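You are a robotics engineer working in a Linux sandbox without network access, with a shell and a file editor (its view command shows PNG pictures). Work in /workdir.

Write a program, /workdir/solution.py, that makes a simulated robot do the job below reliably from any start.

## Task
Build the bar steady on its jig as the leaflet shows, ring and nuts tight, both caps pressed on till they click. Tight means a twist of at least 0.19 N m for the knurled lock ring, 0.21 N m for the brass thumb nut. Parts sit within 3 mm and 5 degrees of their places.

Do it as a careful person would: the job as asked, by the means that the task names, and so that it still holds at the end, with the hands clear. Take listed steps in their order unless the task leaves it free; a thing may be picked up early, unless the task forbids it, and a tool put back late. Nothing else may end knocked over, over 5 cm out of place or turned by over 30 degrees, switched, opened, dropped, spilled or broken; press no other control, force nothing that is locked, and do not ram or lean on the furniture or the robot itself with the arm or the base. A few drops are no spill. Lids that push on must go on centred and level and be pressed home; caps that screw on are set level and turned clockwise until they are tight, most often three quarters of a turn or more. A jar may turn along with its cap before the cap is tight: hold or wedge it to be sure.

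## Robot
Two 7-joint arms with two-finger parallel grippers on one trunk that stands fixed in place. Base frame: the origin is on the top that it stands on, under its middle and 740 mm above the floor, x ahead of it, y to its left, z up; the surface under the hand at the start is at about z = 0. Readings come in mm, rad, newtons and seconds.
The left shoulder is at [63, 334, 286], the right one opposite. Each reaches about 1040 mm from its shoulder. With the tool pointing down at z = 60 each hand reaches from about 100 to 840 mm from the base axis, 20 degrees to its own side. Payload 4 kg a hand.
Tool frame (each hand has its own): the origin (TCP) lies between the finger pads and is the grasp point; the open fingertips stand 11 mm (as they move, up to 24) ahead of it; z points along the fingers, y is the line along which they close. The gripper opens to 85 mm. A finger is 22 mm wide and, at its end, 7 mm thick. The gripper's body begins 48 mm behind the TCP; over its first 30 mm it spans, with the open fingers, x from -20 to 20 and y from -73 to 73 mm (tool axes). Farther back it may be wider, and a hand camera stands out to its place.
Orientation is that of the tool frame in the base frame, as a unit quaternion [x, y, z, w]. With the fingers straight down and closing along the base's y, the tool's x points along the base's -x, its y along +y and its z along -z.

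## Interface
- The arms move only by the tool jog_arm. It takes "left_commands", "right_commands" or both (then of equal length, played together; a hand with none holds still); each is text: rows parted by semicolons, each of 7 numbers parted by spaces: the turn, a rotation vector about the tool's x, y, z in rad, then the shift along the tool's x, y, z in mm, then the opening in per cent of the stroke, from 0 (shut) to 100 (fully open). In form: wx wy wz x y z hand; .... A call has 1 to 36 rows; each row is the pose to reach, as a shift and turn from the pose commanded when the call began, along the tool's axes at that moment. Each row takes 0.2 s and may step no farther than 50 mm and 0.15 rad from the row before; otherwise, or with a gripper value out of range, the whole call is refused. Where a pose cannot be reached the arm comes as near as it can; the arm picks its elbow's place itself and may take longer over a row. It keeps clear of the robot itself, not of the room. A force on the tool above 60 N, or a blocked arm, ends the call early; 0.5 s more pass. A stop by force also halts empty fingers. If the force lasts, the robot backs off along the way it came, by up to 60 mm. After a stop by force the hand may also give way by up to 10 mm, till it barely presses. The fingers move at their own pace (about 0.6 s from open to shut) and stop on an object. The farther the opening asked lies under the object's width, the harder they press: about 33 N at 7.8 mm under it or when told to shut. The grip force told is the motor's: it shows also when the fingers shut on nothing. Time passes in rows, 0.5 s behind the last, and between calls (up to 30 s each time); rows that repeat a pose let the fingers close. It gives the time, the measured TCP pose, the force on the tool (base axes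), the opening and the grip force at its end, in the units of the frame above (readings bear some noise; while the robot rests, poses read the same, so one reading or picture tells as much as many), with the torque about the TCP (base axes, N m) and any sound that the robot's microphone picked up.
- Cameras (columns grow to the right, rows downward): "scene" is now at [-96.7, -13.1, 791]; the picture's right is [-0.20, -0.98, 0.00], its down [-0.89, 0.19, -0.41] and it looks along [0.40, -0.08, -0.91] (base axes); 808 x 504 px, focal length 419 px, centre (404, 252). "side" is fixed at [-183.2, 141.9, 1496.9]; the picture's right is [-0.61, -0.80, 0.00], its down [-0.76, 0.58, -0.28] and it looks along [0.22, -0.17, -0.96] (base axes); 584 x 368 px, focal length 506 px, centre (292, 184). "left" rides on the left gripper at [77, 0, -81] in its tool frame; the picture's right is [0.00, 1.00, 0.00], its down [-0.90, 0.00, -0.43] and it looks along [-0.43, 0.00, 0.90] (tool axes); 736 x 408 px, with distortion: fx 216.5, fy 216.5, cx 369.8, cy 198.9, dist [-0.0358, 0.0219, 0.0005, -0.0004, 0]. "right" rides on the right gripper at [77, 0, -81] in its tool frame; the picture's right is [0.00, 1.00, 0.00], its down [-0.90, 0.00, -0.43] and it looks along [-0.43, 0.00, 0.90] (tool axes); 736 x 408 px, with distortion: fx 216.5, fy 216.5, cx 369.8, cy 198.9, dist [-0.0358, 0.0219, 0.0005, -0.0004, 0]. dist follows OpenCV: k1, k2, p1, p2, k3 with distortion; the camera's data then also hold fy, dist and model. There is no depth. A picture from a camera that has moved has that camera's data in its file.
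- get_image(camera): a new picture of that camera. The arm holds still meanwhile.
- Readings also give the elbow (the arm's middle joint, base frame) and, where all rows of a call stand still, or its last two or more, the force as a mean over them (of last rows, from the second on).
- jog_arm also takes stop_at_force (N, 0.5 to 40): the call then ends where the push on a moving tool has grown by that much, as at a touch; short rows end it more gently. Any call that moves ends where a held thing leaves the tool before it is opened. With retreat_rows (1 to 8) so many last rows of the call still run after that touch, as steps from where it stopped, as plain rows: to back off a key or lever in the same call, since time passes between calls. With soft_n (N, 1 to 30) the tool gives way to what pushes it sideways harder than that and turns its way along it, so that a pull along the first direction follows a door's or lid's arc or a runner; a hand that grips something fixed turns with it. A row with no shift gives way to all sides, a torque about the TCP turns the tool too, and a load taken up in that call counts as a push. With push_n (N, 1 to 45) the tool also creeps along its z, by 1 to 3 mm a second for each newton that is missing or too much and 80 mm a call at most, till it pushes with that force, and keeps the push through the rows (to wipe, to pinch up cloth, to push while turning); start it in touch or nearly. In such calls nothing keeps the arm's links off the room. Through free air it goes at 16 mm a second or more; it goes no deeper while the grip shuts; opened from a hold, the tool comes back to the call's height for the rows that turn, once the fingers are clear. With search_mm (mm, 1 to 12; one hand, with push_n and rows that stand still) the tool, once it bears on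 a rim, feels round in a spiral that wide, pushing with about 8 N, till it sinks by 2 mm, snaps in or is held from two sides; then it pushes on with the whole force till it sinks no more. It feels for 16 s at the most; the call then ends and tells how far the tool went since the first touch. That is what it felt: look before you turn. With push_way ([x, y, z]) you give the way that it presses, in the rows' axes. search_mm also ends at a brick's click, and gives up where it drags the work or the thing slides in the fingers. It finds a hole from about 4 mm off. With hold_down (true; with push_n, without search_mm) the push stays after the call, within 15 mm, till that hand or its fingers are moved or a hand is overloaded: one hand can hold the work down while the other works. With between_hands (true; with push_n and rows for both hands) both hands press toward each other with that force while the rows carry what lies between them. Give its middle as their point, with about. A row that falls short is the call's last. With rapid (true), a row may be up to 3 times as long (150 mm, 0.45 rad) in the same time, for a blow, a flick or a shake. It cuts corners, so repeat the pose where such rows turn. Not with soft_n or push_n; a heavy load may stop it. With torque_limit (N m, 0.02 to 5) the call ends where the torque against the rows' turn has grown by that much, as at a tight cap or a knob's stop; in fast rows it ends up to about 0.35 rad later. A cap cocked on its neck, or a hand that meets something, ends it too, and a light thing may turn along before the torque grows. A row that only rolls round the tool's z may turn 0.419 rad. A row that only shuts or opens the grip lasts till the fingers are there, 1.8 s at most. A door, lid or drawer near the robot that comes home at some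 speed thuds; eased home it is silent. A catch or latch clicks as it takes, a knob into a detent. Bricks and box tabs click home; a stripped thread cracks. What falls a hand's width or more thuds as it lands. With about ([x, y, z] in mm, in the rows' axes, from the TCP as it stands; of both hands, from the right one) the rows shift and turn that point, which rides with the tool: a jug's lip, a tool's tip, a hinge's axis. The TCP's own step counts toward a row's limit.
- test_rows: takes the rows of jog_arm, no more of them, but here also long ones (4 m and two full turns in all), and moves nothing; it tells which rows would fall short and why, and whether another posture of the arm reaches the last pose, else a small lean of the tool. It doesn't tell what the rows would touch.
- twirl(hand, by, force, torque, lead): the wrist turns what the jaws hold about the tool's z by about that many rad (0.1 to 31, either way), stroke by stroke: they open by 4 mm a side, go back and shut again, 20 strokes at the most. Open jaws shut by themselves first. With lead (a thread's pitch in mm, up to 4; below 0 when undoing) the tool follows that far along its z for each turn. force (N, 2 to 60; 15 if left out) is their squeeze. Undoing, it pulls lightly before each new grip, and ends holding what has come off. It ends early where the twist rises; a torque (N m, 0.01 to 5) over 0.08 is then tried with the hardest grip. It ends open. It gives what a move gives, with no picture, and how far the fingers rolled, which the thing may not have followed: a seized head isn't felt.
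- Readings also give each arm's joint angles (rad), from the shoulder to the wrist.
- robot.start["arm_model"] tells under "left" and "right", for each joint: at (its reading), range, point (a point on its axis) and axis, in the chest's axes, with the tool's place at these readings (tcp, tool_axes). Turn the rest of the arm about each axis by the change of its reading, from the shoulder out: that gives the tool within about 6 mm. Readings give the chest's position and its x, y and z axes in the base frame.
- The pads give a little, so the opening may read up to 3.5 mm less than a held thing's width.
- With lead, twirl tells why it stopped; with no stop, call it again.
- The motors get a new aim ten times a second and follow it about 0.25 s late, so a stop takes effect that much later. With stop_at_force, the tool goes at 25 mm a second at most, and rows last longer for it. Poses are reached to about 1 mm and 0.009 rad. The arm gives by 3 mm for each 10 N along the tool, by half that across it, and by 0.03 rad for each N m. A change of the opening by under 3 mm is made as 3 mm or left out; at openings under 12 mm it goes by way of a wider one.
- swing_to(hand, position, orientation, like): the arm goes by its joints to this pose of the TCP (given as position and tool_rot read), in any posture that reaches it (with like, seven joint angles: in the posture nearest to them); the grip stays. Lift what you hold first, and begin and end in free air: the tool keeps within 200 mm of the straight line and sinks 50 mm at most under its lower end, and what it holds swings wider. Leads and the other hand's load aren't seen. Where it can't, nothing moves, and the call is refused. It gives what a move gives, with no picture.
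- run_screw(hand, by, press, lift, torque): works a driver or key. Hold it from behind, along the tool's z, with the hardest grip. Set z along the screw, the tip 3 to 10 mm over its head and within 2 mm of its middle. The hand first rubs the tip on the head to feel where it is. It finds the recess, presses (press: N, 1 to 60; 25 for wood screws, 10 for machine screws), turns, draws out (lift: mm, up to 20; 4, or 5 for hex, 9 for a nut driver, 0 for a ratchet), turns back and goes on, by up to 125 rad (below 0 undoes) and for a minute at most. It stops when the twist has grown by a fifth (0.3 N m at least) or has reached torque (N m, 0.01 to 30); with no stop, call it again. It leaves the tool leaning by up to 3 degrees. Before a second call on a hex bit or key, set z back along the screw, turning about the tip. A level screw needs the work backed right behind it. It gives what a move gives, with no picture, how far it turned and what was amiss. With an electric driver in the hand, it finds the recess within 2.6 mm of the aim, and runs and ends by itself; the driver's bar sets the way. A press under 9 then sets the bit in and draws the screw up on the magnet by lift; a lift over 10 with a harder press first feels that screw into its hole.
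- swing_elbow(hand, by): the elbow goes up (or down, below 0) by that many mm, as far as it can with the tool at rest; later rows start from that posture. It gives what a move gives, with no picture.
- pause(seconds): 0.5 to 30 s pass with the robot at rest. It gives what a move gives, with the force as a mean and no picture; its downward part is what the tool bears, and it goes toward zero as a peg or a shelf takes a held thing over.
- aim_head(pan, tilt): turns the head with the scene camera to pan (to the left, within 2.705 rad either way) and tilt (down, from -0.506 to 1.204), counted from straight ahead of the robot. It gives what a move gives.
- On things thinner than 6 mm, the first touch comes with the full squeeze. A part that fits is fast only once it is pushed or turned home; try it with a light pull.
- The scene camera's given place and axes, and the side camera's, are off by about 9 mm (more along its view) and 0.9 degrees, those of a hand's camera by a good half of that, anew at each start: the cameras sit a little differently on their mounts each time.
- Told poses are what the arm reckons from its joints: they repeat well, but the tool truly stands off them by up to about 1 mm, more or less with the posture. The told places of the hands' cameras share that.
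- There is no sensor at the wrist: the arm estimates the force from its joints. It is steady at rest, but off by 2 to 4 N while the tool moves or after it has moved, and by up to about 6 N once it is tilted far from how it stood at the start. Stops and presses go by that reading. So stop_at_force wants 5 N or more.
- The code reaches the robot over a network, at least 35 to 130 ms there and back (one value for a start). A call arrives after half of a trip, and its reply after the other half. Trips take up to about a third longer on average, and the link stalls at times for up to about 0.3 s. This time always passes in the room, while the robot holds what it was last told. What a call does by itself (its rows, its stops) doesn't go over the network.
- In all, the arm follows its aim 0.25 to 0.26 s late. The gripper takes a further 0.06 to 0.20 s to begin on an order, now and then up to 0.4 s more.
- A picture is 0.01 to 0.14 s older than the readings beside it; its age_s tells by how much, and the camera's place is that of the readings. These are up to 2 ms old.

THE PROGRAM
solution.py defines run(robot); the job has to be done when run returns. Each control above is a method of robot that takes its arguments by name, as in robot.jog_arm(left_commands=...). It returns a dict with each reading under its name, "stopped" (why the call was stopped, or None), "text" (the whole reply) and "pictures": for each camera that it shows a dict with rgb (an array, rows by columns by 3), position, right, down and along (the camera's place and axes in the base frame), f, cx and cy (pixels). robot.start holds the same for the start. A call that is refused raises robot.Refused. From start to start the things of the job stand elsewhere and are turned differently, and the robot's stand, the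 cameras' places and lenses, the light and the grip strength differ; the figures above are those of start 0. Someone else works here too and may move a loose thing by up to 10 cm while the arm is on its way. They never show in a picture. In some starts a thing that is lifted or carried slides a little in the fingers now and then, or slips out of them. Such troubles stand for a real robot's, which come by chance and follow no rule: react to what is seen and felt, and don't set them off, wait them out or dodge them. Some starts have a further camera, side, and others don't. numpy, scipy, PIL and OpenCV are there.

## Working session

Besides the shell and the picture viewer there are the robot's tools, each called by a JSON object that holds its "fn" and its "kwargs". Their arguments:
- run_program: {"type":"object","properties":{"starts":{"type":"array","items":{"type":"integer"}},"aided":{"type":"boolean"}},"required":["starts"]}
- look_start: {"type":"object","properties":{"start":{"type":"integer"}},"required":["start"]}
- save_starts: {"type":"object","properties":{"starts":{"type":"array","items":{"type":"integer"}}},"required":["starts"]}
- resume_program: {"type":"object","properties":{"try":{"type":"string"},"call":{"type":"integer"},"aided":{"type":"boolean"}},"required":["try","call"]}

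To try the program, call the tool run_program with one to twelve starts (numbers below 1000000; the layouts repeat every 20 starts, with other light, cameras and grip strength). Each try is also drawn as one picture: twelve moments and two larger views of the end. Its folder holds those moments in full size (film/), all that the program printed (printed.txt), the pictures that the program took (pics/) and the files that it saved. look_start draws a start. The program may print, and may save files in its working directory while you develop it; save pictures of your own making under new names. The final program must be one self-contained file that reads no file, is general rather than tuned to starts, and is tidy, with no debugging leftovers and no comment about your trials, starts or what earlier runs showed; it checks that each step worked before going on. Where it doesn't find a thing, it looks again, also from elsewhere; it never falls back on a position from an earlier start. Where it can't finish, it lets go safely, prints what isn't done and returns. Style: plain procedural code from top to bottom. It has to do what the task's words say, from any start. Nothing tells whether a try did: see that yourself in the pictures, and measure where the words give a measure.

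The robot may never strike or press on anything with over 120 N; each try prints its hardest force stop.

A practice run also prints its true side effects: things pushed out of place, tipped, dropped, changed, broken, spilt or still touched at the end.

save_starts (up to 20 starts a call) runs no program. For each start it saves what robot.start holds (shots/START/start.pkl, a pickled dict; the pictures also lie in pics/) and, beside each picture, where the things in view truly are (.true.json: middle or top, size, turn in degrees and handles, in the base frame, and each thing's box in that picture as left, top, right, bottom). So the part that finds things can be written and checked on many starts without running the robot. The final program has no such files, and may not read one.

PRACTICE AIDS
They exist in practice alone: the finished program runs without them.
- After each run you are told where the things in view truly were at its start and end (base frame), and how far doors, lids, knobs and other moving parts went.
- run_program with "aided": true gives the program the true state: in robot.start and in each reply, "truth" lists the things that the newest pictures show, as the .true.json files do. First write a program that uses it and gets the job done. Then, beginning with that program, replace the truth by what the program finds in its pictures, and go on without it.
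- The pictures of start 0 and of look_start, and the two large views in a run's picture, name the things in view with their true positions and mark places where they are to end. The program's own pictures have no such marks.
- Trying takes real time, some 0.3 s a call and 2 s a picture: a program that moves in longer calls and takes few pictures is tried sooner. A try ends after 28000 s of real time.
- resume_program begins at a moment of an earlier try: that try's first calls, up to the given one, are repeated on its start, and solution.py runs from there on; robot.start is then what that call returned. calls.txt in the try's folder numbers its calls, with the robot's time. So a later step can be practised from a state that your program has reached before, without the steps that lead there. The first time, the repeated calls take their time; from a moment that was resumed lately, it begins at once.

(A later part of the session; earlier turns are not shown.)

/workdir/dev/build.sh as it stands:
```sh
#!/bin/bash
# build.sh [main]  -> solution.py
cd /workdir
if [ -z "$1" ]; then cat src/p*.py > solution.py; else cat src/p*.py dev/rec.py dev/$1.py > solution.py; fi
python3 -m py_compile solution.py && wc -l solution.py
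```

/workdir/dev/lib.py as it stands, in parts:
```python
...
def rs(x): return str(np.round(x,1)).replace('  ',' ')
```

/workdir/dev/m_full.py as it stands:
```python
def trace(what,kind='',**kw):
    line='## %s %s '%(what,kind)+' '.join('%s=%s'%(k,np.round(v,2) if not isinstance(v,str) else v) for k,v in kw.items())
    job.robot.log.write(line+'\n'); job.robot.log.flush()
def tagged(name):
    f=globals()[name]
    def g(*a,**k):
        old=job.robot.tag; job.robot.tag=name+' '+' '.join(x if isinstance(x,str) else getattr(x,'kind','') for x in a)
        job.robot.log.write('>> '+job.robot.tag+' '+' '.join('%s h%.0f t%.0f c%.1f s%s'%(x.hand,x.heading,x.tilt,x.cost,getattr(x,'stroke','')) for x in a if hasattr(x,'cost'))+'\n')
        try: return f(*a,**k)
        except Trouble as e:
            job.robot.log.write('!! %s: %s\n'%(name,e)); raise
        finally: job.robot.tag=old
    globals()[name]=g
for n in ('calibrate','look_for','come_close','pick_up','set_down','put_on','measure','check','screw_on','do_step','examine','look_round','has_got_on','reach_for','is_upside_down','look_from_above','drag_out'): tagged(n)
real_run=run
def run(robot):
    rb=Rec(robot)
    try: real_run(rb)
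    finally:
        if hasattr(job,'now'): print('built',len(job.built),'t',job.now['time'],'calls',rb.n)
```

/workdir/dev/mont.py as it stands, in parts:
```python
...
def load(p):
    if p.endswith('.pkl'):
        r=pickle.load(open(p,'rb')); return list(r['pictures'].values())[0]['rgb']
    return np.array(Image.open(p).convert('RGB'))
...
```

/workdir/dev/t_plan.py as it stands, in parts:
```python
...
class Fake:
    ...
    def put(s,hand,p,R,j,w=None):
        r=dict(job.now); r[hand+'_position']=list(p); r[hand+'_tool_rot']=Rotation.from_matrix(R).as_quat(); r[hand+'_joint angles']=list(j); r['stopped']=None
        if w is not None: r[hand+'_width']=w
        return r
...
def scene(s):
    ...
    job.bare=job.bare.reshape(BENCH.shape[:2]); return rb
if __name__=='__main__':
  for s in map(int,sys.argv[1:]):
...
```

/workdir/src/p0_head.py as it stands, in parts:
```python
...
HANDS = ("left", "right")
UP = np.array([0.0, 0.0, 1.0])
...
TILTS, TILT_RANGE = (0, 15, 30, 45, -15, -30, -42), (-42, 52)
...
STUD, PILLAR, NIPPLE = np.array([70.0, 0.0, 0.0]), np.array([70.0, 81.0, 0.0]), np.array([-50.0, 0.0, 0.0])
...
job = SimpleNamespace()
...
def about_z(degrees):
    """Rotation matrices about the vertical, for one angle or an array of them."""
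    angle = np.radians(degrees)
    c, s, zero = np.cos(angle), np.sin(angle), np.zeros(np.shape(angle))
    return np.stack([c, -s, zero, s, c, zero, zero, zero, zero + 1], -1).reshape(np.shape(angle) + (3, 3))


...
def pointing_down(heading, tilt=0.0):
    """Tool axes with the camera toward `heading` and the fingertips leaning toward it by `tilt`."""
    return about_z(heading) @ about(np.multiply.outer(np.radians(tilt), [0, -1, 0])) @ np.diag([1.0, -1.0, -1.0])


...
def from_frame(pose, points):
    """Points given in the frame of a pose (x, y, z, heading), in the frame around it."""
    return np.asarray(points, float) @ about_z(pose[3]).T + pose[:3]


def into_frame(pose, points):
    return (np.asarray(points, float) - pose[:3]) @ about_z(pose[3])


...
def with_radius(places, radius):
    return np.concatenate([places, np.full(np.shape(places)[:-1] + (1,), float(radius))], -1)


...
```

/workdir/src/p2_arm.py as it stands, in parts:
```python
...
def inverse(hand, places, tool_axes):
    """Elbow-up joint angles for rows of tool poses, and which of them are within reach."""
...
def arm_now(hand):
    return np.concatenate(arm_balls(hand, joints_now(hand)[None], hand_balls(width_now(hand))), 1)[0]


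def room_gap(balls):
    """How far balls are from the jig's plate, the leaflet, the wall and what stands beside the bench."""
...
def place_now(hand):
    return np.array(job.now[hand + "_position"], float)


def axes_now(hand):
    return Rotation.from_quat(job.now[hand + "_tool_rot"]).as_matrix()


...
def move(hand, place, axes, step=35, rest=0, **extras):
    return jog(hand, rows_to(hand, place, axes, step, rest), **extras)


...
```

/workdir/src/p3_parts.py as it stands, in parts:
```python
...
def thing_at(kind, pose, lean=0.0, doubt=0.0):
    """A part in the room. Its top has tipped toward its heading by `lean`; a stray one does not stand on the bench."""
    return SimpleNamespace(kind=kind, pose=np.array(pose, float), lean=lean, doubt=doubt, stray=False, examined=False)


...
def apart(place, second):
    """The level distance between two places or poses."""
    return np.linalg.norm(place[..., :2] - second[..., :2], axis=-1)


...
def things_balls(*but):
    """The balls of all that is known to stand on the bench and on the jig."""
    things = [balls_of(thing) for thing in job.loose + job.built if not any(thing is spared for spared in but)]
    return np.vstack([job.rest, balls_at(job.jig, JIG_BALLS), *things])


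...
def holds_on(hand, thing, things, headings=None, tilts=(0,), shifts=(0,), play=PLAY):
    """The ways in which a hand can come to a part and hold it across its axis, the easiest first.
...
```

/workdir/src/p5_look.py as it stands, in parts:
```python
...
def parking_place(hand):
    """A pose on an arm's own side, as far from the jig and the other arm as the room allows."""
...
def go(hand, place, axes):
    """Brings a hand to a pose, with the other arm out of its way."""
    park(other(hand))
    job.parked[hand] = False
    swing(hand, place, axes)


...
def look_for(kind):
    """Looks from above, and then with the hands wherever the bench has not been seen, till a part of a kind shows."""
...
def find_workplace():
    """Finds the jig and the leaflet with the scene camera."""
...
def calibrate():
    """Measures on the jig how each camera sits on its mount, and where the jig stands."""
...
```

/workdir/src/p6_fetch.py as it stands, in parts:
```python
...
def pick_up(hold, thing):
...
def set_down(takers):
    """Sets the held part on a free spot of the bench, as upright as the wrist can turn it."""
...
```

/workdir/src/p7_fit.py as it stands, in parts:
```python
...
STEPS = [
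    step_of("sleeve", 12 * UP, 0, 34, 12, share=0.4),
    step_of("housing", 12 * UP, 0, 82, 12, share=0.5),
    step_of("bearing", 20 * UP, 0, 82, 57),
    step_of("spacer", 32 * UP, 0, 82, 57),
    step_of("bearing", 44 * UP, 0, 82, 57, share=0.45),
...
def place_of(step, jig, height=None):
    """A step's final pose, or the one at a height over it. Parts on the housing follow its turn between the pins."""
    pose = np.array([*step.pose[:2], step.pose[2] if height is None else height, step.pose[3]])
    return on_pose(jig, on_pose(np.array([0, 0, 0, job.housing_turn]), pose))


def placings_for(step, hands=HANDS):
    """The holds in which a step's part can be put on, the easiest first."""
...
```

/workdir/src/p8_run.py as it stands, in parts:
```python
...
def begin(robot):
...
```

```bash
cd /workdir; python3 - <<'E'
exec(open('dev/lib.py').read())
J=pickle.load(open('tmp/jigs.pkl','rb'))
for s in range(20):
    j,l=J[s]; print(s,rs(j),'L',rs(into_frame(j,[60,330,0])[:2]),'R',rs(into_frame(j,[60,-330,0])[:2]),'M',rs(into_frame(j,[0,0,0])[:2]),'leaf',rs(l))
E
python3 dev/t_plan.py 15 13 18
```

```text
0 [ 309.9 -104.1  -0.  -0.2] L [-251.2 433.3] R [-249.3 -226.7] M [-310.2 103.2] leaf [174.3  6.7  0.  1.7]
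1 [ 267.1 -106.8  -0.   0. ] L [-207.  436.8] R [-207.2 -223.2] M [-267.1 106.9] leaf [169.4  1.9  0.  1.8]
2 [ 311.8 -110.7  0.   0.2] L [-250.2 441.6] R [-252.5 -218.4] M [-311.4 111.8] leaf [169.4 -69.4  0.  1.1]
3 [ 316.3 -106.6  -0.   0.2] L [-255.  437.4] R [-257. -222.6] M [-316.  107.6] leaf [193.4 -68.1  0.  0.2]
4 [ 253.6 -157.6  0.  -0.2] L [-195.4 486.9] R [-193. -173.1] M [-254.2 156.7] leaf [196.4 13.6  0.  -0.5]
5 [ 306.9 -205.7  0.  -0.2] L [-248.7 534.9] R [-246.5 -125.1] M [-307.6 204.7] leaf [167.5 -60.  0.  3.6]
6 [316.6 -98.2 -0.  -0.2] L [-258.2 427.3] R [-255.8 -232.7] M [-317.  97.1] leaf [193.4  3.8  0.  2.5]
7 [ 316.4 -105.7  -0.   0.1] L [-255.6 436.1] R [-256.7 -223.9] M [-316.2 106.2] leaf [201.4 73.8  0.  -2.4]
8 [ 314.6 -203.2  0.  -0.5] L [-258.8 531.1] R [-253.6 -128.8] M [-316.2 200.7] leaf [191.5 -13.2  0.  4.2]
9 [ 305.7 -210.3  0.  -0. ] L [-246.  540.2] R [-245.6 -119.8] M [-305.8 210.1] leaf [183.9 27.5  0. -11.3]
10 [ 309.4 -104.4  -0.   0.6] L [-245.1 436.8] R [-251.5 -223.2] M [-308.3 107.4] leaf [181.9 71.9  0.  0.5]
11 [ 316.5 -202.2  -0.  -0.2] L [-257.9 531.5] R [-256.1 -128.5] M [-317.  201.4] leaf [186.7 -98.7  0.  6.7]
12 [ 306.8 -106.6  0.  -0.5] L [-250.4 434.6] R [-244.9 -225.4] M [-307.6 104.1] leaf [193.4 -89.3  0.  4.4]
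13 [294.3 125.2 -0. -45. ] L [-310.5 -20.7] R [ 156. -487.6] M [-119.7 -296.6] leaf [199.2 69.5  0.  2.2]
14 [ 312.7 -101.2  0.  -0.1] L [-253.1 430.9] R [-252.4 -229.1] M [-312.8 100.8] leaf [190.2 23.8  0.  -0.7]
15 [167.2 245.3  0.  0.9] L [-105.8  86.4] R [-116.6 -573.5] M [-171.2 -242.5] leaf [175.6 95.2  0.  -4.8]
16 [ 312.3 -111.3  -0.  -0.3] L [-254.5 440. ] R [-251.2 -220. ] M [-312.8 109.7] leaf [172.3 -16.4  0.  1.2]
17 [ 312.2 -104.8  0.  -0.1] L [-253.3 434.2] R [-251.7 -225.8] M [-312.5 104.1] leaf [210.1 19.4  0.  -0.5]
18 [214. 193.6  0.  0.1] L [-153.7 136.7] R [-155. -523.3] M [-214.4 -193.2] leaf [175.5 -86.2  0.  2.5]
19 [ 312.7 -154.4  0.   0.4] L [-249.5 486. ] R [-253.9 -173.9] M [-311.7 156.5] leaf [171.1 41.4  0.  2. ]
15 sle:l0.r0.R0 hou:l0.r0.R2^263 bea:r0.R3^138 spa:l-30.r0.R3^241 bea:l0.r0.R3^137 loc:l-30.r0.R2.s150^362 lin:r0.R2 lin:!!no hand gets to the place of the link lin:r0.R2 nut:r0.R3.s165 nut:!!no hand gets to the place of the nut nut:r15.r0.R3.s165 red:!!no hand gets to the place of the red cap yel:l0.r0.R2^163 | z [ 68.  87. 133. 242.] 104 12s
13 sle:l0.L0 hou:l0.L2 bea:r0.R3 spa:l0.L3 bea:l0.L3 loc:r15.l0.L2.s165^366 lin:l0.L2 lin:l0.r0.R3^368 lin:l-15.l0.L3 nut:r0.R2.s165 nut:r0.R2.s165 nut:l0.L2.s165 red:r-15.l0.L2^297 yel:r0.R2 | z [ 78. 174. 279. 347.] 104 16s
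18 sle:l0.r0.R0^345 hou:l-15.r0.R2^273 bea:r0.R3 spa:l0.r0.R3 bea:r0.R3 loc:r-15.r0.R2.s165 lin:r0.R2 lin:r0.R3 lin:l0.L2 nut:l0.L2.s165 nut:l0.r0.R2.s165 nut:l0.r0.R2.s165 red:l0.r0.R2 yel:l15.r0.R2 | z [ 63.  79. 113. 270.] 125 13s
```

```bash
cd /workdir && (cat dev/m_full.py; cat <<'E'
def real_run(robot):
    begin(robot); find_workplace(); calibrate(); look_for('link')
    base=job.arms['left'].points[0]*[1,1,0]
    print('jig',job.jig,'base in jig',into_frame(job.jig,base))
    links=[t for t in job.loose if t.kind=='link']
    opts=[(h,t) for t in links for h in holds_on('right',t,things_balls(t),None,(30,),(0,))]
    hold,thing=min(opts,key=lambda o:o[0].cost)
    pick_up(hold,thing)
    def true_link():
        t=robot.get_image(camera='right')
        q=min((q for q in t['truth'] if q['name']=='short link'),key=lambda q:np.linalg.norm(np.array(q['centre'])-place_now('right')))
        return q['centre'],q['yaw'],q['tilt'],q['foot_top_z']
    bearing=-60; out=about_z(bearing)[:,0]; axes=pointing_down(bearing+180,30)
    def tool(r,z): return base+out*(r+53.3)+z*UP-axes@job.held.origin
    go('right',tool(75,90),axes)
    for z in (38,36,34,33,32,31,30,28,26):
        move('right',tool(58,z),axes); move('right',tool(58,z),axes)
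        r=move('right',tool(42,z),axes,step=2,stop_at_force=8)
        p=place_now('right')+axes_now('right')@job.held.origin
        print(z,'end radius %.1f'%(apart(p,base)-53.3),'z %.1f'%p[2],bool(r['stopped']),true_link())
        if not r['stopped']: break
    move('right',tool(58,z),axes); move('right',tool(58,90),axes)
    pin=from_frame(job.jig,about_z(240)@PILLAR)
    def tool(z): return pin*[1,1,0]+z*UP-axes@job.held.origin
    move('right',tool(90),axes); move('right',tool(42),axes)
    r=move('right',tool(24),axes,step=2,stop_at_force=7)
    p=place_now('right')+axes_now('right')@job.held.origin
    print('pin',p,bool(r['stopped']),true_link())
    move('right',tool(90),axes)
    set_down(['right'])
E
) > dev/m_probe.py; dev/build.sh m_probe
```

```text
2032 solution.py
```

{"fn": "run_program", "kwargs": {"starts": [15], "aided": true}}

```text
start 15: the program ran to its end; ended at 158 s after 94 calls; force stops 0; side effects: none; picture: runs/028_start15/film.png
truly, at the start (base frame, mm): bronze sleeve middle [268.0, 473.0, 35.0], turned -159.0 degrees; blue steady housing middle [235.0, 656.0, 25.0], turned 175.0 degrees; ball bearing middle [-19.0, 779.0, 6.0], turned 132.0 degrees; ball bearing middle [3.0, 211.0, 6.0], turned -4.0 degrees; black spacer ring middle [33.0, 427.0, 6.0], turned -32.0 degrees; short link middle [125.0, 59.0, 19.0], turned 24.0 degrees; short link middle [148.0, 7.0, 19.0], turned 24.0 degrees; short link middle [170.0, -45.0, 19.0], turned 24.0 degrees; knurled lock ring middle [-107.0, -45.0, 9.0], turned -157.0 degrees; brass thumb nut middle [309.0, -105.0, 8.0], turned -128.0 degrees; brass thumb nut middle [-41.0, 132.0, 8.0], turned -165.0 degrees; brass thumb nut middle [-64.0, -145.0,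 8.0], turned -149.0 degrees; yellow dust cap middle [155.0, -131.0, 10.0], turned -116.0 degrees; red grease cap middle [79.0, 564.0, 8.0], turned 23.0 degrees; leaflet middle [439.0, 335.0, 133.0], turned -95.0 degrees; wooden link rest middle [148.0, 7.0, 8.0], turned 24.0 degrees
truly, at the end (base frame, mm): bronze sleeve middle [268.0, 473.0, 35.0], turned -159.0 degrees; blue steady housing middle [235.0, 656.0, 25.0], turned 175.0 degrees; ball bearing middle [-19.0, 779.0, 6.0], turned 132.0 degrees; ball bearing middle [3.0, 211.0, 6.0], turned -4.0 degrees; black spacer ring middle [33.0, 427.0, 6.0], turned -32.0 degrees; short link middle [359.0, 9.0, 4.0], turned -60.0 degrees; short link middle [148.0, 7.0, 19.0], turned 24.0 degrees; short link middle [170.0, -45.0, 19.0], turned 24.0 degrees; knurled lock ring middle [-107.0, -45.0, 9.0], turned -157.0 degrees; brass thumb nut middle [309.0, -105.0, 8.0], turned -128.0 degrees; brass thumb nut middle [-41.0, 132.0, 8.0], turned -165.0 degrees; brass thumb nut middle [-64.0, -145.0, 8.0], turned -149.0 degrees; yellow dust cap middle [155.0, -131.0, 10.0], turned -116.0 degrees; wooden link rest middle [148.0, 7.0, 8.0], turned 24.0 degrees; leaflet middle [439.0, 335.0, 133.0], turned -95.0 degrees
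truly, parts that move: top tool cabinet drawer slides from 0 (shut) to 375 (open) mm: 0 at the start, 0 to 0 on the way, 0 at the end
jig [161.46 244.48   0.21   0.1 ] base in jig [-101.31   85.7    -0.21]
38 end radius 49.3 z 37.9 True ([112.0, 241.0, 42.0], -60.0, 0, [38.0, 46.0])
36 end radius 49.7 z 35.2 True ([113.0, 241.0, 39.0], -61.0, 0, [35.0, 44.0])
34 end radius 49.5 z 33.4 True ([113.0, 241.0, 38.0], -60.0, 0, [33.0, 42.0])
33 end radius 49.4 z 32.9 True ([113.0, 241.0, 37.0], -60.0, 1, [32.0, 42.0])
32 end radius 49.6 z 32.0 True ([112.0, 241.0, 36.0], -60.0, 0, [32.0, 40.0])
31 end radius 49.5 z 30.3 True ([112.0, 241.0, 35.0], -60.0, 0, [30.0, 39.0])
30 end radius 49.3 z 30.1 True ([112.0, 241.0, 34.0], -60.0, 0, [30.0, 38.0])
28 end radius 41.6 z 26.8 False ([108.0, 247.0, 31.0], -60.0, 0, [27.0, 35.0])
pin [196.39 144.13  30.92] True ([197.0, 144.0, 35.0], -60.0, 1, [30.0, 40.0])
built 0 t 158.4 calls 94
```

```bash
cd /workdir; cat > dev/t_stand.py <<'E'
exec(open('dev/t_plan.py').read().split("if __name__")[0])
rb=scene(0); job.loose=[]
for yaw in (0,-45,45):
  print('yaw',yaw)
  for x in (112,162,212,262,312,362):
    row=[]
    for y in range(-405,396,50):
        job.jig=np.array([x,y,0,yaw],float); job.leaflet=np.array([185,0,0,0.]); job.built=[]
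        feet=into_frame(job.jig,np.array([[60,330,0],[60,-330,0],[0,0,0]]))
        if feet[:,0].min()<-345 or np.linalg.norm(feet,axis=1).min()<130 or feet[:,0].max()>330 or room_gap(with_radius(np.array([[60,330,100],[60,-330,100],[0,0,100.]]),50))[[0,1,2]].min()<-300: row.append('  .  '); continue
        job.parking={}
        try:
            for h in HANDS:
                p,a=parking_place(h); j=inverse(h,p[None],a[None])[0][0]; job.now=rb.put(h,p,a,j); job.idle[h]=arm_now(h)
        except Trouble: row.append('park '); continue
        bad=''
        for st in STEPS:
            try: placings_for(st)
            except Trouble:
                seated=thing_at(st.kind,place_of(st,job.jig,st.seat))
                ok=any(holds_on(h,seated,things_balls(),None,TILTS,(0,-20,20,-38,38) if st.kind=='link' else (0,),12) for h in HANDS)
                c={'link':'k','lock ring':'g'}.get(st.kind,st.kind[0]); bad+=c if ok else c.upper()
            job.built.append(thing_at(st.kind,place_of(st,job.jig)))
        row.append((bad[:5] or 'ok').ljust(5))
    print('%3d'%x,' '.join(row),flush=True)
print('   ',' '.join('%-5d'%y for y in range(-405,396,50)))
E
time python3 dev/t_stand.py
```

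```text
yaw 0
112   .     .     .     .   kn    kn    kn      .     .     .   kn    k     kn      .     .     .     .  
162   .     .     .     .   n     ok    k     K     kr    ok    ok    ok    kn    Knr     .     .     .  
212 shbsb sbsbg kknr  ok    ok    ok    ok    ok    ok    ok    ok    ok    ok    k     Kr    kKnnr shbsb
262 shbsb shbsb kn    ok    ok    ok    ok    ok    ok    ok    ok    ok    ok    ok    n     shbsb shbsb
312 knr   nr    n     k     ok    ok    ok    ok    ok    ok    ok    ok    ok    ok    n     knr   kr   
362   .     .     .     .     .     .     .     .     .     .     .     .     .     .     .     .     .  
yaw -45
112   .     .     .     .     .     .   k       .     .     .   K     k       .     .     .     .     .  
162   .     .     .     .     .     .     .   ok    n     kn    k     ok    k       .     .     .     .  
212   .     .     .     .     .     .     .     .   ok    ok    ok    ok    ok    ok      .     .     .  
262   .     .     .     .     .     .     .     .     .   ok    ok    ok    ok    ok    kn      .     .  
312   .     .     .     .     .     .     .     .     .     .   ok    ok    ok    ok    k     kr      .  
362   .     .     .     .     .     .     .     .     .     .     .   ok    ok    ok    ok    ok    kn   
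yaw 45
112   .     .     .     .     .   ok    ok      .     .     .   k       .     .     .     .     .     .  
162   .     .     .     .   kr    ok    ok    n     kn    K       .     .     .     .     .     .     .  
212   .     .     .   K     ok    ok    ok    ok    k       .     .     .     .     .     .     .     .  
262   .     .   n     ok    ok    ok    ok    ok      .     .     .     .     .     .     .     .     .  
312   .   kr    r     ok    ok    ok    ok      .     .     .     .     .     .     .     .     .     .  
362 kn    kn    ok    ok    ok    ok      .     .     .     .     .     .     .     .     .     .     .  
    -405  -355  -305  -255  -205  -155  -105  -55   -5    45    95    145   195   245   295   345   395  
real	0m51.323s
user	0m51.037s
sys	0m0.512s
```

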